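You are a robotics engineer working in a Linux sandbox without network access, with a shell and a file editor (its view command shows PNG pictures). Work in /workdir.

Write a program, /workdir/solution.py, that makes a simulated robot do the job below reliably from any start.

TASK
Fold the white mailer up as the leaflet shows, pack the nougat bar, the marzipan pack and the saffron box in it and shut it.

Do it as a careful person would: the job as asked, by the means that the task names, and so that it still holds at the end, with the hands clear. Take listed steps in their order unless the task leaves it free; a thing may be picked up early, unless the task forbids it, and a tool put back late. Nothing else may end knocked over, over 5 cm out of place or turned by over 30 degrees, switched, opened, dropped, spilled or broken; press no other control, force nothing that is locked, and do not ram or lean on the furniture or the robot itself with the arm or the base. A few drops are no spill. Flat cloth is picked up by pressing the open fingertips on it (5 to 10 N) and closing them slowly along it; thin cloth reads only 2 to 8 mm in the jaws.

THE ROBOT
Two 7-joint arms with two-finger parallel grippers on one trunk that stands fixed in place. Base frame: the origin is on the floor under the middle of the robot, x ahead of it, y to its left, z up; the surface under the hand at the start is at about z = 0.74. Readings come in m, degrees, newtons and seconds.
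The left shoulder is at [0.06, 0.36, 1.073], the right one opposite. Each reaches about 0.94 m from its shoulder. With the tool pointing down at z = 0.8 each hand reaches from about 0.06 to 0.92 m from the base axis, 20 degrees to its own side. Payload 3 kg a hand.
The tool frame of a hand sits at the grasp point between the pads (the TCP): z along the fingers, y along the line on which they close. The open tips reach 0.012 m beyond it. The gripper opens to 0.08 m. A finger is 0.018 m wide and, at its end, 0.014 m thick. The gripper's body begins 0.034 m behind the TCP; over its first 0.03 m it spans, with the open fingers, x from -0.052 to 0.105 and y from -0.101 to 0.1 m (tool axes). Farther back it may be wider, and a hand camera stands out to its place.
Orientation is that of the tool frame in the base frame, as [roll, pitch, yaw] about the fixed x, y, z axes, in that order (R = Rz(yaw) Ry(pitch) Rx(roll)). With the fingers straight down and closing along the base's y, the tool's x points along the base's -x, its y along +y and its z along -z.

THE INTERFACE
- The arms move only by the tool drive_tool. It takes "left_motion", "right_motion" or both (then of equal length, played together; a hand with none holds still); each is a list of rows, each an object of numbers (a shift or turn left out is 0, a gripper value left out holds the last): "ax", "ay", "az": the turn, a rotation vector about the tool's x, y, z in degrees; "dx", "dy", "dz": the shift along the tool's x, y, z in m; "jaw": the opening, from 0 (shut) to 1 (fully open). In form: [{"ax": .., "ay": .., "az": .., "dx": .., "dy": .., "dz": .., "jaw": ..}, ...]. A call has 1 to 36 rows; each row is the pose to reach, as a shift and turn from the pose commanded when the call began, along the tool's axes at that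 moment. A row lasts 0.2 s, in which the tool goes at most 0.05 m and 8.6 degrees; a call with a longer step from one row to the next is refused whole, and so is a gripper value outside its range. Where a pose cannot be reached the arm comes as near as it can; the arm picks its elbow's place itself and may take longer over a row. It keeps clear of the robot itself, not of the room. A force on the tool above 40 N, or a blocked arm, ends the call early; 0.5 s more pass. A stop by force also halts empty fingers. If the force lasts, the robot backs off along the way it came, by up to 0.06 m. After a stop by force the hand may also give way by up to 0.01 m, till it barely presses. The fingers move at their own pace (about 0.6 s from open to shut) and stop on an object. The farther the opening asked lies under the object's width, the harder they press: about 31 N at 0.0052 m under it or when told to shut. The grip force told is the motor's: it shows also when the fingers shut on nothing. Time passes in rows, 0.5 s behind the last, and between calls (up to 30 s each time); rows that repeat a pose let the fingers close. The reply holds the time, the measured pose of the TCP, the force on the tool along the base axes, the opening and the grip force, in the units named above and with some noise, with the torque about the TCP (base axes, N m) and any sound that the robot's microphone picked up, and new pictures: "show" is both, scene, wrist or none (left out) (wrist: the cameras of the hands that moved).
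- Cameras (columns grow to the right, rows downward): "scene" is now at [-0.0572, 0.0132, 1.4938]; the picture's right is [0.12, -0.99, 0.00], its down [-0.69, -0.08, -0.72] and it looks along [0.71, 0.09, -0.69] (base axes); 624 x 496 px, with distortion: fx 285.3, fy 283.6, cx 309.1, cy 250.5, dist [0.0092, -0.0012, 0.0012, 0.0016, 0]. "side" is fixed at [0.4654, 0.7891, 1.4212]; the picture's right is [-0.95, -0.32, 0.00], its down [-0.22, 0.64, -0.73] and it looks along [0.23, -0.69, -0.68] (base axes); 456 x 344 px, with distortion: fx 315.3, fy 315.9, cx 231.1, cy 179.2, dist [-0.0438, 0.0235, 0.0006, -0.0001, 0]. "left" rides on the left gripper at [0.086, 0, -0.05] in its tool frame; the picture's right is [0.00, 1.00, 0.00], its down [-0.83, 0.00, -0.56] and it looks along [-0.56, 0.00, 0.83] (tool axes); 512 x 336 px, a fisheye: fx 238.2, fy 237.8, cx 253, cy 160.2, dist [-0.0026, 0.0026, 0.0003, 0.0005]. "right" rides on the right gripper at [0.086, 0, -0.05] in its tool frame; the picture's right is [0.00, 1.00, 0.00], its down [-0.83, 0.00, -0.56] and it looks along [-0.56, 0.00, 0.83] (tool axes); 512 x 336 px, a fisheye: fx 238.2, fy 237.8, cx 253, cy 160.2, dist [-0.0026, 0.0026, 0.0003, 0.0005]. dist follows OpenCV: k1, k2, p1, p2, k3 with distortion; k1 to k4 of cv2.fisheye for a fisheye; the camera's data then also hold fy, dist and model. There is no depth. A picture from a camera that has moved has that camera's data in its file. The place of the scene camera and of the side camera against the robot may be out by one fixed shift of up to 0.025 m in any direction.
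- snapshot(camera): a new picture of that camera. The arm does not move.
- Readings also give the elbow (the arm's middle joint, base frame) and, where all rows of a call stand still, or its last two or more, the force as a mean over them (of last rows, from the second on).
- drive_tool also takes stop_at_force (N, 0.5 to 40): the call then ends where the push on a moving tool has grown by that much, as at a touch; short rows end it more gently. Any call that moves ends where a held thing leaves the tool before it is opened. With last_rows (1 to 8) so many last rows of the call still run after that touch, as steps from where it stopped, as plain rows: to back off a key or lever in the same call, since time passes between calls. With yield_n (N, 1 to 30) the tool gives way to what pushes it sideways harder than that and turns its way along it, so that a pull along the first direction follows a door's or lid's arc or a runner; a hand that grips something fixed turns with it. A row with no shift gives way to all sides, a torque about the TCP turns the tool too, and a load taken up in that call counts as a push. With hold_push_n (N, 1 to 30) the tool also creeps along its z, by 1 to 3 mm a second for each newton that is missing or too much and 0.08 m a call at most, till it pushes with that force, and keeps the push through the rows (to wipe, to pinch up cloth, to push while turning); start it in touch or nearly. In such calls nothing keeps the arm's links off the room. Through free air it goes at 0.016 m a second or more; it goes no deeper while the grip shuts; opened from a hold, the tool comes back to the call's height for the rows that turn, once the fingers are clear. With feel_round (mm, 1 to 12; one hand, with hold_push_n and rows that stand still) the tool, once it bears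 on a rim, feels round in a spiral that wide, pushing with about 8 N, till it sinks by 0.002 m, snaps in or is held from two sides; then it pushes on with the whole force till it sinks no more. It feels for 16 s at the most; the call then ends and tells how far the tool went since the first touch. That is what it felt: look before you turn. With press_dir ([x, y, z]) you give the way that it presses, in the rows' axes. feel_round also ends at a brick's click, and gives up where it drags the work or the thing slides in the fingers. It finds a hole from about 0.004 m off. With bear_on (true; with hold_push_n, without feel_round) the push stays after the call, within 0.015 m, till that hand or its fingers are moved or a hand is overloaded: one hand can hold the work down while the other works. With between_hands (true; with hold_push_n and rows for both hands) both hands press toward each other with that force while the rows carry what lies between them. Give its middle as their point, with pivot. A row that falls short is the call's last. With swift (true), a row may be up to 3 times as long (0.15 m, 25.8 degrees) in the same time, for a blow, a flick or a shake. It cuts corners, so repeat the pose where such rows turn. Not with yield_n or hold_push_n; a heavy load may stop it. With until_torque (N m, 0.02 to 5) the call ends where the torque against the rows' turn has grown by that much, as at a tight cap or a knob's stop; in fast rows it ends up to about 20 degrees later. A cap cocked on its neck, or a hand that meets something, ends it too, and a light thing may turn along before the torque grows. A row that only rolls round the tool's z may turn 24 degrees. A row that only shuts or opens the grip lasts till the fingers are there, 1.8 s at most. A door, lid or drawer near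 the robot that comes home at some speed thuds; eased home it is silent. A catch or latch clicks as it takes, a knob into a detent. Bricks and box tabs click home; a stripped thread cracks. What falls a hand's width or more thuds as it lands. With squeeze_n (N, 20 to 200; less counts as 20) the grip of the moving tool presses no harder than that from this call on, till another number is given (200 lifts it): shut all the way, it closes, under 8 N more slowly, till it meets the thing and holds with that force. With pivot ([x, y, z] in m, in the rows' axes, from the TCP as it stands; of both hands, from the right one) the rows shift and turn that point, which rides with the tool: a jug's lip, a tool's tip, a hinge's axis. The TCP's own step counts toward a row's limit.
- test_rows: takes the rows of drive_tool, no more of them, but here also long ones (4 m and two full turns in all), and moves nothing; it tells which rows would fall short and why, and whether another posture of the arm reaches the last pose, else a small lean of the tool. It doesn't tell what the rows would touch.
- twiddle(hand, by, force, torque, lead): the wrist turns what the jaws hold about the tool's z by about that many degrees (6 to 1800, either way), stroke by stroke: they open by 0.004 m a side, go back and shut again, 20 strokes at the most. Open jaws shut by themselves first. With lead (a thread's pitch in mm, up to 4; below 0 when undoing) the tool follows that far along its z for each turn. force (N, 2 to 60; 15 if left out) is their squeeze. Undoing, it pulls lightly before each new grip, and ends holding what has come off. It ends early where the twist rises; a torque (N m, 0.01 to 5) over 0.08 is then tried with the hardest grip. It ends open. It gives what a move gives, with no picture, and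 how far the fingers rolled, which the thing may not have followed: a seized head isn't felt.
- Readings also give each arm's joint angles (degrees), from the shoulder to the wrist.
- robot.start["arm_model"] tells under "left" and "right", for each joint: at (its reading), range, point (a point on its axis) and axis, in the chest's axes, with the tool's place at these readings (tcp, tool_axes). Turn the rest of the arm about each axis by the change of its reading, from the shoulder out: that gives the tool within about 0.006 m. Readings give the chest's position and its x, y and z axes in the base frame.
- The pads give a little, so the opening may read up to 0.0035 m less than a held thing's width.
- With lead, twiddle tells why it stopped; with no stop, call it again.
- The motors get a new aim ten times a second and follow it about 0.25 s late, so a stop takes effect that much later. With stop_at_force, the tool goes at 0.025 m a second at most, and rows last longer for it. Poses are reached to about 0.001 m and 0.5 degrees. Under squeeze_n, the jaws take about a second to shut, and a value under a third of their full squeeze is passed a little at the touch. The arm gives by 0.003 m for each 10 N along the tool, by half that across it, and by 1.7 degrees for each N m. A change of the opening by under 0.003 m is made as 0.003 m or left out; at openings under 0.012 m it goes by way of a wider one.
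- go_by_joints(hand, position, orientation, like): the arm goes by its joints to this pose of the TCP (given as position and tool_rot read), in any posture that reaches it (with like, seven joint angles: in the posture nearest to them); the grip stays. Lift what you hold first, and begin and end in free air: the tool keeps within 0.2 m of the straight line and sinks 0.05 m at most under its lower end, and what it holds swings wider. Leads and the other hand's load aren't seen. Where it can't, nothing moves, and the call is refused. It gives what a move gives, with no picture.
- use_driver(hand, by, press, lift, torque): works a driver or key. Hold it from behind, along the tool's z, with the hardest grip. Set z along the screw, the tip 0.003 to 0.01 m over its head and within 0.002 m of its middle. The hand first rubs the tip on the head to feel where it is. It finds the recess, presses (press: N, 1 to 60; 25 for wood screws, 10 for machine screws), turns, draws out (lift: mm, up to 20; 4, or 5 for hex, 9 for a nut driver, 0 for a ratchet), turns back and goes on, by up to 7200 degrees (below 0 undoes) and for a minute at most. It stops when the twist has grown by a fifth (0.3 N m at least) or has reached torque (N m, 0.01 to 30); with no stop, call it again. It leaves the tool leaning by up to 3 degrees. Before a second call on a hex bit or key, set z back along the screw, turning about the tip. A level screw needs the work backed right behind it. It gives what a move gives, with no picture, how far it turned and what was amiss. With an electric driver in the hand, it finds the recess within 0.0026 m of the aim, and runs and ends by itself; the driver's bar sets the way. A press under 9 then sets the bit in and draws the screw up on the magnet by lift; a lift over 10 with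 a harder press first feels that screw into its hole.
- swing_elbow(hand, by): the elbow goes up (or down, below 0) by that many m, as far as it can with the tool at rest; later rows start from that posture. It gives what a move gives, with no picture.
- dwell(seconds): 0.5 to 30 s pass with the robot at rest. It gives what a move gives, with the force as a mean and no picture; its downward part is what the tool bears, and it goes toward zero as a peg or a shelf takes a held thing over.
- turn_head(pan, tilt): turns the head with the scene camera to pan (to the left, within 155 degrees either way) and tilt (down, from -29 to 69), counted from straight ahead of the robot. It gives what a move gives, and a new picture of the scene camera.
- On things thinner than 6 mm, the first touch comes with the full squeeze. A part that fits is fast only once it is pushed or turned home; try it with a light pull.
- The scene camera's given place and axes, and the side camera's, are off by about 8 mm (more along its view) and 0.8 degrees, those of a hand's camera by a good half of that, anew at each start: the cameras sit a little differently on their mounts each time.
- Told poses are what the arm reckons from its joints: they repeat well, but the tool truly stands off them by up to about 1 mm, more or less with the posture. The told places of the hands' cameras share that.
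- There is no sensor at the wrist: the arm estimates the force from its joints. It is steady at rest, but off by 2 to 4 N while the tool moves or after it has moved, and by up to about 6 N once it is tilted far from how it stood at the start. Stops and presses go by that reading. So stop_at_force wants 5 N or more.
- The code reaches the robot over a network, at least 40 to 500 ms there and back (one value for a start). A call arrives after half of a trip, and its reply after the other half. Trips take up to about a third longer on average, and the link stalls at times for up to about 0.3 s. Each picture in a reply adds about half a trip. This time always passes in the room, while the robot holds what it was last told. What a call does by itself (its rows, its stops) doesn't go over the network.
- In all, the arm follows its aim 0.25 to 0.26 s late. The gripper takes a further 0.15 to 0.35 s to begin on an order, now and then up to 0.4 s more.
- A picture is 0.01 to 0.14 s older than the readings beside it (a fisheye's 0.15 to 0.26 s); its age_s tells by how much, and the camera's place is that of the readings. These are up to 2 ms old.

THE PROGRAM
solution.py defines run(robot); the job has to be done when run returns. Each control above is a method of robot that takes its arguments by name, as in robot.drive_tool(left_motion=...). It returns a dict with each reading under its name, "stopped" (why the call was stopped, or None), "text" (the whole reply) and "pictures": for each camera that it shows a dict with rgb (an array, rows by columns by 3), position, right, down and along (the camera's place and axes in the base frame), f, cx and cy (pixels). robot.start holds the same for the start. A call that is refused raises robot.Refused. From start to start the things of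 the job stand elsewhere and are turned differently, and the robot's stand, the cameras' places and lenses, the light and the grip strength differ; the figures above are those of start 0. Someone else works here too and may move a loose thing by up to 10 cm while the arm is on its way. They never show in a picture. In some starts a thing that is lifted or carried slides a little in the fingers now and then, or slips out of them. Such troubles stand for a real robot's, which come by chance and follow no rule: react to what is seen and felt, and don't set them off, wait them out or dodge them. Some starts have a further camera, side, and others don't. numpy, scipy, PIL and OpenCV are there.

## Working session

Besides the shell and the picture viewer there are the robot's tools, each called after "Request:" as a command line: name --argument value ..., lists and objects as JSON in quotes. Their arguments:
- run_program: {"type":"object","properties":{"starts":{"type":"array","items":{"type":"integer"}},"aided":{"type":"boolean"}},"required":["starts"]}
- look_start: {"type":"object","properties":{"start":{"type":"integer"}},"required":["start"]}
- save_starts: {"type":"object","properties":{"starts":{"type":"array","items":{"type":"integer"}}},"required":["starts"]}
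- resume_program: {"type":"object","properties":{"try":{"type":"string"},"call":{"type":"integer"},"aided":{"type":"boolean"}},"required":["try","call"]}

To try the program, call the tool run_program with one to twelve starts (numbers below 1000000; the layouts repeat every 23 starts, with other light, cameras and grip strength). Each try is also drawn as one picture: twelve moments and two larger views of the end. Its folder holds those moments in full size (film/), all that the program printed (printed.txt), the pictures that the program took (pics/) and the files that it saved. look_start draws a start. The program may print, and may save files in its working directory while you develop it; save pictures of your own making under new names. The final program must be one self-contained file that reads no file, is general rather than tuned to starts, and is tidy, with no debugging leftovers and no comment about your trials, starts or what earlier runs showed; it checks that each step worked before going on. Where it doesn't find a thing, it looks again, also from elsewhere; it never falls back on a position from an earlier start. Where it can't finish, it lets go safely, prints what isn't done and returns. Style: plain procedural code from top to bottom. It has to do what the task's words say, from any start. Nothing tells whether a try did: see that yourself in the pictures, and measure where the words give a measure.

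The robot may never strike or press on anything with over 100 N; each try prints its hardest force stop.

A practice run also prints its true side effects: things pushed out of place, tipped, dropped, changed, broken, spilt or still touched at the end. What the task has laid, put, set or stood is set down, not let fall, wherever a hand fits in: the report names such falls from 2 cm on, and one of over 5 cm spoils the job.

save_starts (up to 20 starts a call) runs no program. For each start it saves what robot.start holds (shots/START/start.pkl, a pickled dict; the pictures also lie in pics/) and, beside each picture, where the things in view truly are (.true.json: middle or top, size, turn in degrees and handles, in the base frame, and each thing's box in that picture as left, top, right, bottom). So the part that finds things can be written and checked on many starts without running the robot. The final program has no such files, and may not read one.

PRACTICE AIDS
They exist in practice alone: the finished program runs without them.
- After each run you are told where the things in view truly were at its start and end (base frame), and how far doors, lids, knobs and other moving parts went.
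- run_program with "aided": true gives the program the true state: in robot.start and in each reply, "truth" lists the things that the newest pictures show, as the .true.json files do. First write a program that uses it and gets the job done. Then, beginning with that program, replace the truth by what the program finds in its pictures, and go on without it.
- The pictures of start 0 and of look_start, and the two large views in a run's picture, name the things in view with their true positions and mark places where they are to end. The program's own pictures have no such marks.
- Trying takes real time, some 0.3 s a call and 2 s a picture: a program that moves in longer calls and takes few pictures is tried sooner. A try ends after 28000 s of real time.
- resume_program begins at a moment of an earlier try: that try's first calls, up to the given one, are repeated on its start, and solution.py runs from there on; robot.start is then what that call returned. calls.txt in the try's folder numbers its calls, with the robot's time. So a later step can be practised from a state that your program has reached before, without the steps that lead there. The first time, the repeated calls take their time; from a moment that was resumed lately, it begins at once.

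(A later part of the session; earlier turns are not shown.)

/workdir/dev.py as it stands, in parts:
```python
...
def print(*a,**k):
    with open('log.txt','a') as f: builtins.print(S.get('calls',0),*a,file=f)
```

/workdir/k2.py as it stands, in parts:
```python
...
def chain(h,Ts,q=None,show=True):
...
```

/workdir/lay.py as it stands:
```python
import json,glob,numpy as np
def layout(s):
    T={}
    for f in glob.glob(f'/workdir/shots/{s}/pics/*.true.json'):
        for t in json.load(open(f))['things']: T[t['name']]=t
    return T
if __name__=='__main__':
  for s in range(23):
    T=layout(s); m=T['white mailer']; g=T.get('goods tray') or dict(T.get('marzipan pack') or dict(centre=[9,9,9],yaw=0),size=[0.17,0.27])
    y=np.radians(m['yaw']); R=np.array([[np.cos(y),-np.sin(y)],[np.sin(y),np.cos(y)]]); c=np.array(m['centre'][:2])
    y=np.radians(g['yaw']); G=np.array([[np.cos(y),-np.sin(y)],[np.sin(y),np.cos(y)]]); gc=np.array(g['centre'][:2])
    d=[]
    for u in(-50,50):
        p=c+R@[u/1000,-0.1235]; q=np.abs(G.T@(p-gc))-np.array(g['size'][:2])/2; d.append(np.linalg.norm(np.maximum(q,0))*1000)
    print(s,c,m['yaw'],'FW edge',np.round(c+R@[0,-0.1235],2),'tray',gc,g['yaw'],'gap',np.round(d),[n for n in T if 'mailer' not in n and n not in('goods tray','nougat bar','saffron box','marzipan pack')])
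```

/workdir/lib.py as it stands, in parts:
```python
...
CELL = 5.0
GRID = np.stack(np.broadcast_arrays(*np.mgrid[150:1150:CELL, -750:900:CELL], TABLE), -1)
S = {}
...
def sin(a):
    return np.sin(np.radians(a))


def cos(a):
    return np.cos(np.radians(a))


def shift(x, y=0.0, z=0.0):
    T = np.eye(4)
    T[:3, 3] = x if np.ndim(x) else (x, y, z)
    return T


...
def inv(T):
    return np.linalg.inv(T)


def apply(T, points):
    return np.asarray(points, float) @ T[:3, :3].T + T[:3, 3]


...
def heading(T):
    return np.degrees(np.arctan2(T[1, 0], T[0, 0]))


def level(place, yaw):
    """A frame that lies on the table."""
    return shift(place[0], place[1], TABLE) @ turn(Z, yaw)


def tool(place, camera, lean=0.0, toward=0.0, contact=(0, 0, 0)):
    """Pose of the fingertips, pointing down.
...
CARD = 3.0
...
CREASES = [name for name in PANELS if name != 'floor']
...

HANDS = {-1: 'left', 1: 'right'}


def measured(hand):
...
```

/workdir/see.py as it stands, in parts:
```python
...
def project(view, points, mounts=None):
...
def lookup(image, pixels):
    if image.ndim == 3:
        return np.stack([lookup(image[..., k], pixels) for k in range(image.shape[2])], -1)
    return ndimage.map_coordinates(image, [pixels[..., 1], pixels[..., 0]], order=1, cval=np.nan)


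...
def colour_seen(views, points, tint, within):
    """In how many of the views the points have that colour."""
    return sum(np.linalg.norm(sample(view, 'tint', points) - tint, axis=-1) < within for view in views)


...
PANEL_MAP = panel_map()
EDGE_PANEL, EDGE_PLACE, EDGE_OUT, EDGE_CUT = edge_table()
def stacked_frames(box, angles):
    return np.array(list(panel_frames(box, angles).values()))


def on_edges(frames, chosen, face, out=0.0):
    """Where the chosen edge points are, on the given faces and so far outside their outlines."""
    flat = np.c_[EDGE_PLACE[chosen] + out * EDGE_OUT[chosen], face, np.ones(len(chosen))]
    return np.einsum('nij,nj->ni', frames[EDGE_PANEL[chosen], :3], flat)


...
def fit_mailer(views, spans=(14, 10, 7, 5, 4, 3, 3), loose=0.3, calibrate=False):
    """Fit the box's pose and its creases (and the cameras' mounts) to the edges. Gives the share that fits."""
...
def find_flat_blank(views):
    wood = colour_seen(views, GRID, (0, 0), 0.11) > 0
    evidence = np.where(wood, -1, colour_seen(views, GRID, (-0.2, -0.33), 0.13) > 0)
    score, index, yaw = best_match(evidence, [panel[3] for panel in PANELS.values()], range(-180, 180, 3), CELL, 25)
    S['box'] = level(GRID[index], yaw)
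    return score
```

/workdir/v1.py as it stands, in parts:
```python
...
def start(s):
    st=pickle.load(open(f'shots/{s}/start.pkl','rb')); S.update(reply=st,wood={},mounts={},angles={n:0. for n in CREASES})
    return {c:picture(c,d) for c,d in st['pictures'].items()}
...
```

View /workdir/m.png

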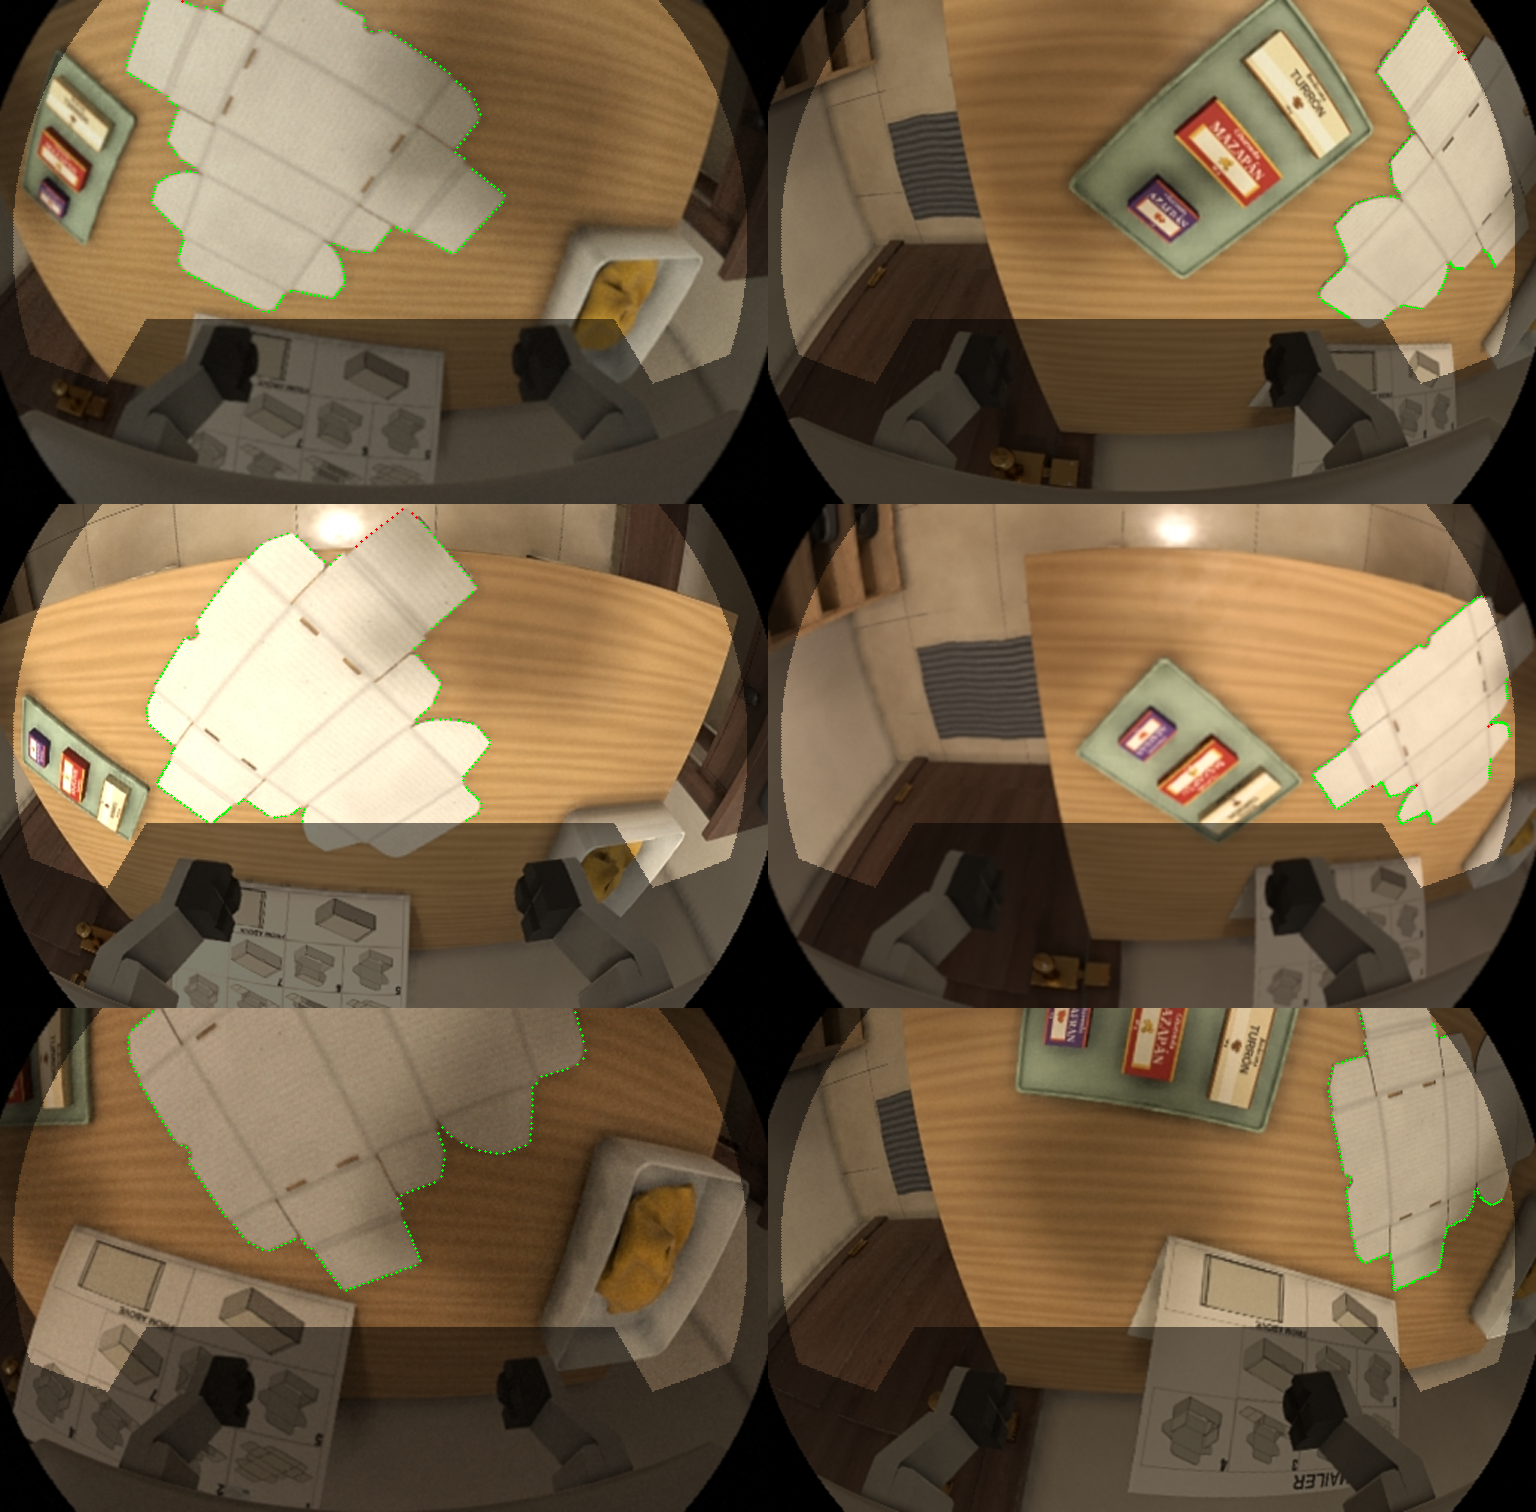

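```bash
cd /workdir && cp steps.py steps082.py && cat > plan.py <<'E'

# ---------------------------------------------------------------- room to work

def distance_map(blocked):
    """Distance from each cell to the blocked ones; below 0 inside them."""
    return CELL * (ndimage.distance_transform_edt(~blocked) - ndimage.distance_transform_edt(blocked))


def largest(mask):
    labels, _ = ndimage.label(ndimage.binary_opening(mask, iterations=2))
    return labels == np.bincount(labels[labels > 0], minlength=2)[1:].argmax() + 1


def map_table(views):
    """Sort the table into free wood, the low tray, and everything else, which counts as tall."""
    i, j = np.moveaxis(np.clip(apply(inv(S['box']), GRID)[..., :2] + 300, 0, 599).astype(int), -1, 0)
    blank = ndimage.binary_dilation(PANEL_MAP[i, j] >= 0, iterations=3)
    wood = colour_seen(views, GRID, (0, 0), 0.11) > 0
    wood &= largest(wood | blank)
    rows, columns = [np.flatnonzero(count > 0.3 * count.max()) for count in (wood.sum(1), wood.sum(0))]
    top = np.zeros_like(wood)
    top[rows[0]:, columns[0]:columns[-1] + 1] = True
    green = top & ~wood & (colour_seen(views, GRID, (-0.31, -0.21), 0.07) > 0)
    tray = np.zeros(wood.shape, np.uint8)
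    patch = np.argwhere(largest(ndimage.binary_closing(green, iterations=3)))
    if len(patch):
        cv2.fillConvexPoly(tray, cv2.boxPoints(cv2.minAreaRect(patch[:, ::-1])).round().astype(np.int32), 1)
    other = top & ~wood & ~blank & ~ndimage.binary_dilation(tray, iterations=3)
    tall = ndimage.binary_opening(other, iterations=3)
    S['to_tall'], S['to_any'], S['to_edge'] = distance_map(tall), distance_map(tall | (tray > 0)), distance_map(~top)
    S['tray'] = GRID[tray > 0]


def least(name, places, points):
    """For each place of the box, the least value of a distance map under its points."""
    points = np.unique(np.round(np.reshape(points, (-1, 3))[:, :2] / 8) * 8, axis=0)
    cells = (places[:, :2, :2] @ points.T + places[:, :2, 3:] - GRID[0, 0, :2, None]) / CELL + 0.5
    i, j = [np.clip(cells[:, k].astype(int), 0, GRID.shape[k] - 1) for k in (0, 1)]
    return S[name][i, j].min(1, initial=999)


def lack(value, wanted, scale):
    return (np.maximum(wanted - value, 0) / scale) ** 2


def unit(vectors):
    return vectors / np.linalg.norm(vectors, axis=-1, keepdims=True)


def posture(hand, poses):
    """With the elbow up: the wrist's centre, its distance from the shoulder, and the three wrist joints."""
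    shoulder, axis = SHOULDERS[hand], poses[..., :3, 2]
    hub = poses[..., :3, 3] - 222 * axis
    wrist = hub
    for _ in range(4):
        span = np.linalg.norm(wrist - shoulder, axis=-1, keepdims=True)
        line = (wrist - shoulder) / span
        across = unit(np.cross(Z, line))
        droop = np.degrees(np.arccos(np.clip((span ** 2 + 392.8 ** 2 - 326.6 ** 2) / (2 * span * 392.8), -1, 1))) + 12.1
        forearm = cos(droop) * line + sin(droop) * np.cross(across, line)
        hinge = unit(np.cross(forearm, axis))
        wrist = hub - 88 * np.cross(axis, hinge)
    twist = np.arctan2((np.cross(across, hinge) * forearm).sum(-1), (across * hinge).sum(-1))
    roll = np.arctan2((poses[..., :3, 0] * hinge).sum(-1), (poses[..., :3, 1] * hinge).sum(-1))
    bend = np.arccos((forearm * axis).sum(-1))
    return wrist, span[..., 0], np.degrees(twist), np.degrees(bend), (np.degrees(roll) + 225) % 360 - 225


def strain(hand, poses):
    """0 for poses that the arm reaches at ease; about 1 where it gets tight."""
    wrist, span, twist, bend, roll = posture(hand, poses)
    far_shoulder = np.linalg.norm(wrist - SHOULDERS[hand] * (1, -1, 1), axis=-1)
    return (lack(-span, -660, 30) + lack(span, 350, 30) + lack(-np.abs(twist), -95, 20) + lack(bend, 25, 10)
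            + lack(-bend, -150, 15) + lack(-np.abs(roll + 45), -140, 12) + lack(wrist[..., 0], 250, 30)
            + lack(far_shoulder, 320, 30))


HAND_POINTS = np.array([(0, y, 0) for y in (-40, 0, 40)] + [(105, 0, -46), (105, 0, -85)]
                       + [(x, y, z) for x in (-31, 31) for y in (-100, -50, 0, 50, 100) for z in (-46, -112)]
                       + [(60 * cos(a), 60 * sin(a), z) for a in range(0, 360, 45) for z in (-170, -260)])


def shape(angles, pose=np.eye(4)):
    chosen = np.arange(len(EDGE_PANEL))
    return on_edges(stacked_frames(pose, dict.fromkeys(CREASES, 0) | angles), chosen, np.full(len(chosen), CARD / 2))


def trouble_at(places, hands, card, resting):
    """How bad each place of the box is for these hand poses and card points; resting points need the table."""
    points = np.vstack([card] + [apply(T, HAND_POINTS) for poses in hands.values() for T in poses])
    cost = (lack(least('to_any', places, points[points[:, 2] < 36]), 25, 10)
            + lack(least('to_tall', places, points[points[:, 2] < 290]), 40, 12)
            + lack(least('to_edge', places, [(u, v, 0) for u, v in resting]), 20, 15))
    for hand, poses in hands.items():
        cost += strain(hand, places[:, None] @ np.array(poses)).max(1)
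    return cost


def best_place(liked, yaws, *needs, reach=180):
    """The place nearest to the liked one (x, y, yaw) that meets the needs."""
    steps = np.arange(-reach, reach + 1, 12)
    changes = np.array([(x, y, yaw - liked[2]) for x in steps for y in steps for yaw in yaws])
    places = np.array([level((0, 0), yaw) for yaw in yaws] * len(steps) ** 2)
    places[:, :2, 3] = changes[:, :2] + liked[:2]
    cost = np.concatenate([trouble_at(part, *needs) for part in np.array_split(places, len(yaws))])
    return places[np.argmin(cost + ((changes / (120, 160, 40)) ** 2).sum(1))]
E
python3 - <<'E'
s=open('/workdir/lib.py').read()
s=s.replace("HANDS = {-1: 'left', 1: 'right'}\n","HANDS = {-1: 'left', 1: 'right'}\nSHOULDERS = {'left': np.array([60, 360, 1073.0]), 'right': np.array([60, -360, 1073.0])}\n")
open('/workdir/lib.py','w').write(s)
E
cat > p1.py <<'E'
from v1 import *
import v1,ik
exec(open('plan.py').read(),v1.__dict__); from v1 import *
if __name__=='__main__':
  for h,T in(('left',tool((458,248,971),180)),('right',tool((600,50,790),340,30,200)),('left',tool((600,250,790),30,40,100)),('right',tool((500,150,790),130,20,-90))):
    P=T@shift(0,0,-12); import k2; q,_=k2.chain(h,[tool(T[:3,3],180+(heading(T)%360-180)/2),T],show=False); print(q,[np.round(x) for x in posture(h,T)])
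  ims=[]
  for s in range(23):
    V=start(s); vs=[V[c] for c in('scene','left','right')]; find_flat_blank(vs); fit_mailer(vs[1:],calibrate=True); map_table(vs)
    im=np.nan_to_num(lookup(V['scene']['rgb'].astype(float),project(V['scene'],GRID)))[:,:,::-1].astype(np.uint8).copy()
    for k,c in(('to_any',(0,255,0)),('to_tall',(0,0,255)),('to_edge',(255,0,0))): im[(S[k]>0)&(S[k]<=5)]=c
    ims.append(im[::-1,::-1]); pickle.dump({k:S[k] for k in('to_any','to_tall','to_edge','box','tray')},open(f'shots/{s}/map.pkl','wb'))
  ims.append(ims[0]*0); cv2.imwrite('m.png',np.vstack([np.hstack(ims[i*4:i*4+4]) for i in range(6)]))
E
python3 p1.py
```

```text
[ 15.5 -15.8   0.2 150.2   0.1  45.6  15.6] [array([ 373.,  272., 1193.]), np.float64(347.0), np.float64(0.0), np.float64(46.0), np.float64(-16.0)]
[ 39.4  40.9  -7.9 109.1 -62.5   2.5 -63.3] [array([ 564.,  -37., 1010.]), np.float64(519.0), np.float64(-115.0), np.float64(8.0), np.float64(-12.0)]
[ -58.5   54.8   56.3  130.9  -11.1   16.1 -154.9] [array([ 527.,  330., 1003.]), np.float64(473.0), np.float64(-72.0), np.float64(41.0), np.float64(-151.0)]
[ 51.8  39.7  -2.7 106.8  40.   22.8  64.2] [array([415.,  51., 990.]), np.float64(549.0), np.float64(37.0), np.float64(22.0), np.float64(66.0)]
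```

View /workdir/m.png

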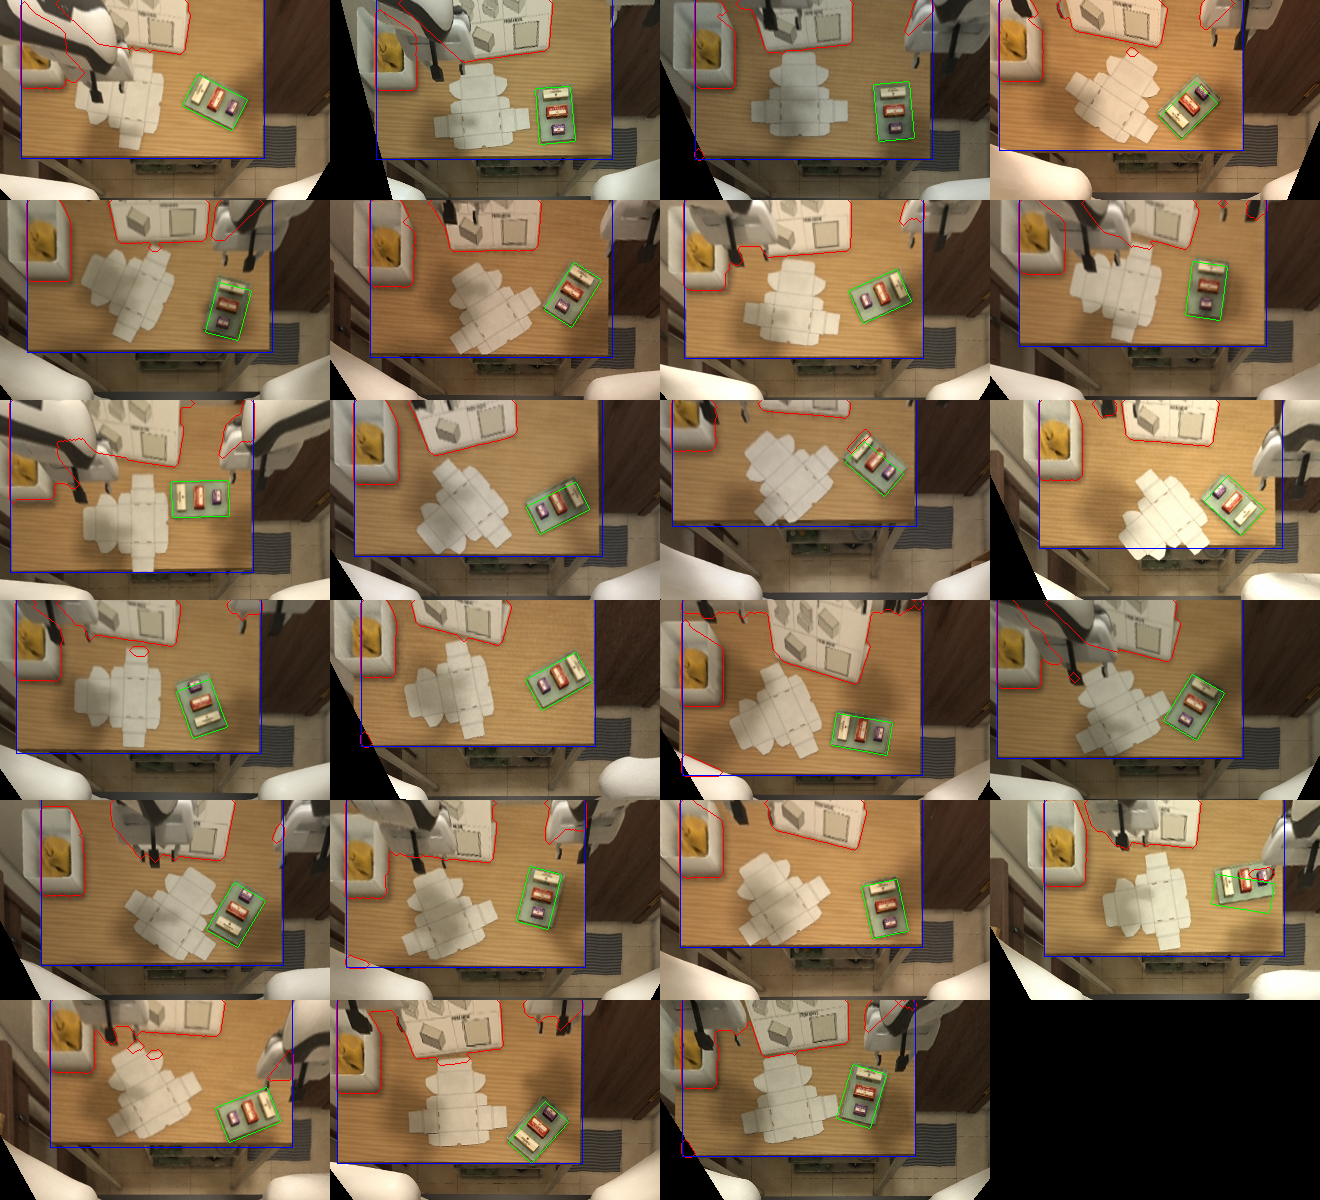

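```bash
cd /workdir && sed -i 's/    return wrist, span\[..., 0\], np.degrees(twist), np.degrees(bend), (np.degrees(roll) + 225) % 360 - 225/    roll = np.degrees(roll) * -np.sign(shoulder[1])\n    return wrist, span[..., 0], np.degrees(twist), np.degrees(bend), (roll + 225) % 360 - 225/' plan.py; ls runs | grep -E '^03[678]'; cat runs/038*/printed.txt | cut -c1-220 | head -30; cat t038.py | head -40; head -c 1500 runs/082_start18/calls.txt
```

```text
036_start2
037_start2
038_start2
top l[ 40 174   8] F[ 0  5 10] w0 r[ 38 -52 109] F[ 0 -9  5] w62 box [-1 13 31] [-32   0   0] | FW=11 BW=32
rest l[ 40 173   8] F[-1  3 11] w0 r[  40 -101   60] F[-1  0 -1] w80 box [-1  5  7] [-7  0  0] | BW=7
under False l[ 40 174   8] F[ 0  4 10] w0 r[ 40 -71  30] F[0 0 0] w80 box [-1  5  9] [-8  0  0] | BW=8
up l[ 40 174   8] F[ 0  4 10] w0 r[ 40 -71  89] F[-1  0 -2] w80 box [-1  8 25] [-20   0   0] | BW=16 L=4
pinched l[ 40 173   8] F[ 0  4 10] w0 r[ 40 -70  89] F[-2  0 -1] w3 box [-1 11 36] [-29   0   0] | FW=10 BW=22 L=7
[[  1.    0.   -0.   41.2]
 [  0.   -0.    1.  -97.3]
 [  0.   -1.   -0.    0.8]
 [  0.    0.    0.    1. ]]
free l[-160  170  250] F[ 0 -1 -2] w0 r[ 40 -71  90] F[0 0 0] w3 box [-2 10 37] [-29   0   0] | FW=10 BW=22
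[[  1.    0.   -0.   41.5]
 [  0.   -0.    1.  -97.1]
 [  0.   -1.   -0.    0.5]
 [  0.    0.    0.    1. ]]
down l[-160  170  250] F[ 1 -1 -2] w0 r[ 41 -80  35] F[0 0 1] w3 box [-1  1  0] [0 0 0] | FW=52 BW=10
Traceback (most recent call last):
  File "solution.py", line 251, in run
    move({h:[P(a) for a in range(60,126,5)]}); st('fold',h+' scene')
    ~~~~^^^^^^^^^^^^^^^^^^^^^^^^^^^^^^^^^^^^^
  File "solution.py", line 164, in move
    raise Trouble(short[0] if short else reply['stopped'])
<run_path>.Trouble: right hand out of reach, approached as far as the arm can: row 14 (row 14: the arm is stretched; short by 0.004 m and 4.0 degrees)
def run(robot):
    init(robot); B=S['box']=flat(S['tfloor'])
    s=-1 if heading(B)<-100 else 1
    h,g=HANDS[s],HANDS[-s]; U=40*s; cam=90-90*s; w=60; V=170
    def E(v,z,lean=2.9,w=w,d=0): return B@tool((U,v,z),cam,lean,-90,(0,s*w/2,-d))
    def H(z,du=0): return B@tool((U-s*du,V,z),90+90*s,30,90+90*s)
    swing(g,H(150,80),jaw={g:0}); swing(h,E(-133,120),jaw={h:w}); B=S['box']=flat(truth(h)[0])
    move({h:E(-133,10),g:H(40)}); move({h:E(-133,-0.3)},step=4); move({h:E(-121.5,-0.3)},step=3)
    move({g:H(14)}); move({g:H(0.5),h:E(-121.5,-2.5)},step=3)
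    move({h:E(-116,-2.5)},step=1.5)
    def A(a,push=7.5):
        r=180-push-2*(a/37)**2; return E(56.5-r*cos(a),r*sin(a))
    move({h:[A(a) for a in np.r_[np.arange(-0.3,10,0.7),np.arange(11,39,1.3)]]}); st('top',h)
    move({h:[A(38,-12),E(-150,90)]},jaw={h:w}); move({h:E(-135,40,30,80)},jaw={h:80}); st('rest',h)
    move({h:E(-135,9.5,30,80)},step=10); t=move({h:E(-106,9.5,30,80)},stop_at_force=6); st('under %s'%t,h)
    G=E(-86,102,50,0,20)
    move({h:G},step=8); st('up',h)
    grip(h,0,squeeze_n=40); st('pinched',h)
    F=panel_frames(*truth(h+' scene')); D=inv(F['front'])@measured(h); print(D)
    move({g:H(60)}); move({g:H(250,200)}); st('free',h+' scene')
    F=panel_frames(*truth(h+' scene')); D=inv(F['front'])@measured(h); print(D)
    GA=tool((D[0,3],D[1,3],1.5),cam,90,-90)
    def P(a,z=-1): return B@shift(0,0,z)@crease('front',a)@GA
    move({h:P(55,15)},step=15); move({h:P(55)},step=5); st('down',h+' scene')
    move({h:[P(a) for a in range(60,126,5)]}); st('fold',h+' scene')
    move({h:[P(a) for a in range(120,64,-5)]}); st('back',h+' scene')
    F=panel_frames(*truth(h+' scene')); D=inv(F['front'])@measured(h); print(D)
1 2.5 s drive_tool
2 6.6 s drive_tool
3 6.9 s snapshot
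4 8.8 s drive_tool
5 10.2 s drive_tool
6 11.8 s drive_tool
7 12.8 s drive_tool
8 14.6 s drive_tool
9 16.2 s drive_tool
10 24.2 s drive_tool
11 25.2 s drive_tool
12 27.4 s drive_tool
13 29.0 s drive_tool
14 30.6 s drive_tool
15 32.5 s drive_tool
16 35.1 s drive_tool
17 37.6 s drive_tool
18 40.2 s drive_tool
19 40.6 s snapshot
20 41.0 s snapshot
21 41.5 s snapshot
22 41.9 s snapshot
23 43.5 s drive_tool
24 45.1 s drive_tool
25 47.3 s drive_tool
26 51.2 s drive_tool
27 52.2 s drive_tool
28 56.0 s drive_tool
29 56.3 s snapshot
30 56.7 s snapshot
31 59.3 s drive_tool
32 60.7 s drive_tool
33 63.5 s drive_tool
34 65.0 s drive_tool
35 68.5 s drive_tool
36 71.8 s drive_tool
37 72.2 s snapshot
38 72.6 s snapshot
39 74.4 s drive_tool
40 74.7 s snapshot
41 75.1 s snapshot
42 76.9 s drive_tool
43 77.2 s snapshot
44 77.6 s snapshot
45 79.4 s drive_tool
46 79.7 s snapshot
47 80.1 s snapshot
48 84.7 s drive_tool
49 86.0 s drive_tool
50 86.3 s snapshot
51 86.8 s snapshot
52 87.2 s snapshot
53 87.7 s snapshot
54 89.0 s drive_tool
55 90.8 s drive_tool
56 92.4 s drive_tool
57 93.7 s drive_tool
58 95.3 s drive_tool
59 96.3 s drive_tool
60 96.6 s snapshot
61 97.0 s snapshot
62 101.5 s drive_tool
63 102.8 s drive_tool
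64 105.4 s drive_tool
65 106.8 s drive_tool
66 109.8 s drive_tool
67 111.6 s drive_tool
68 114.2 s drive_tool
69 117.0 s drive_tool
70 119.2 s drive_tool
71 123.0 s drive_tool
72 124.6 s drive_tool
73 125.8 s drive_tool
74 127.0 s
```

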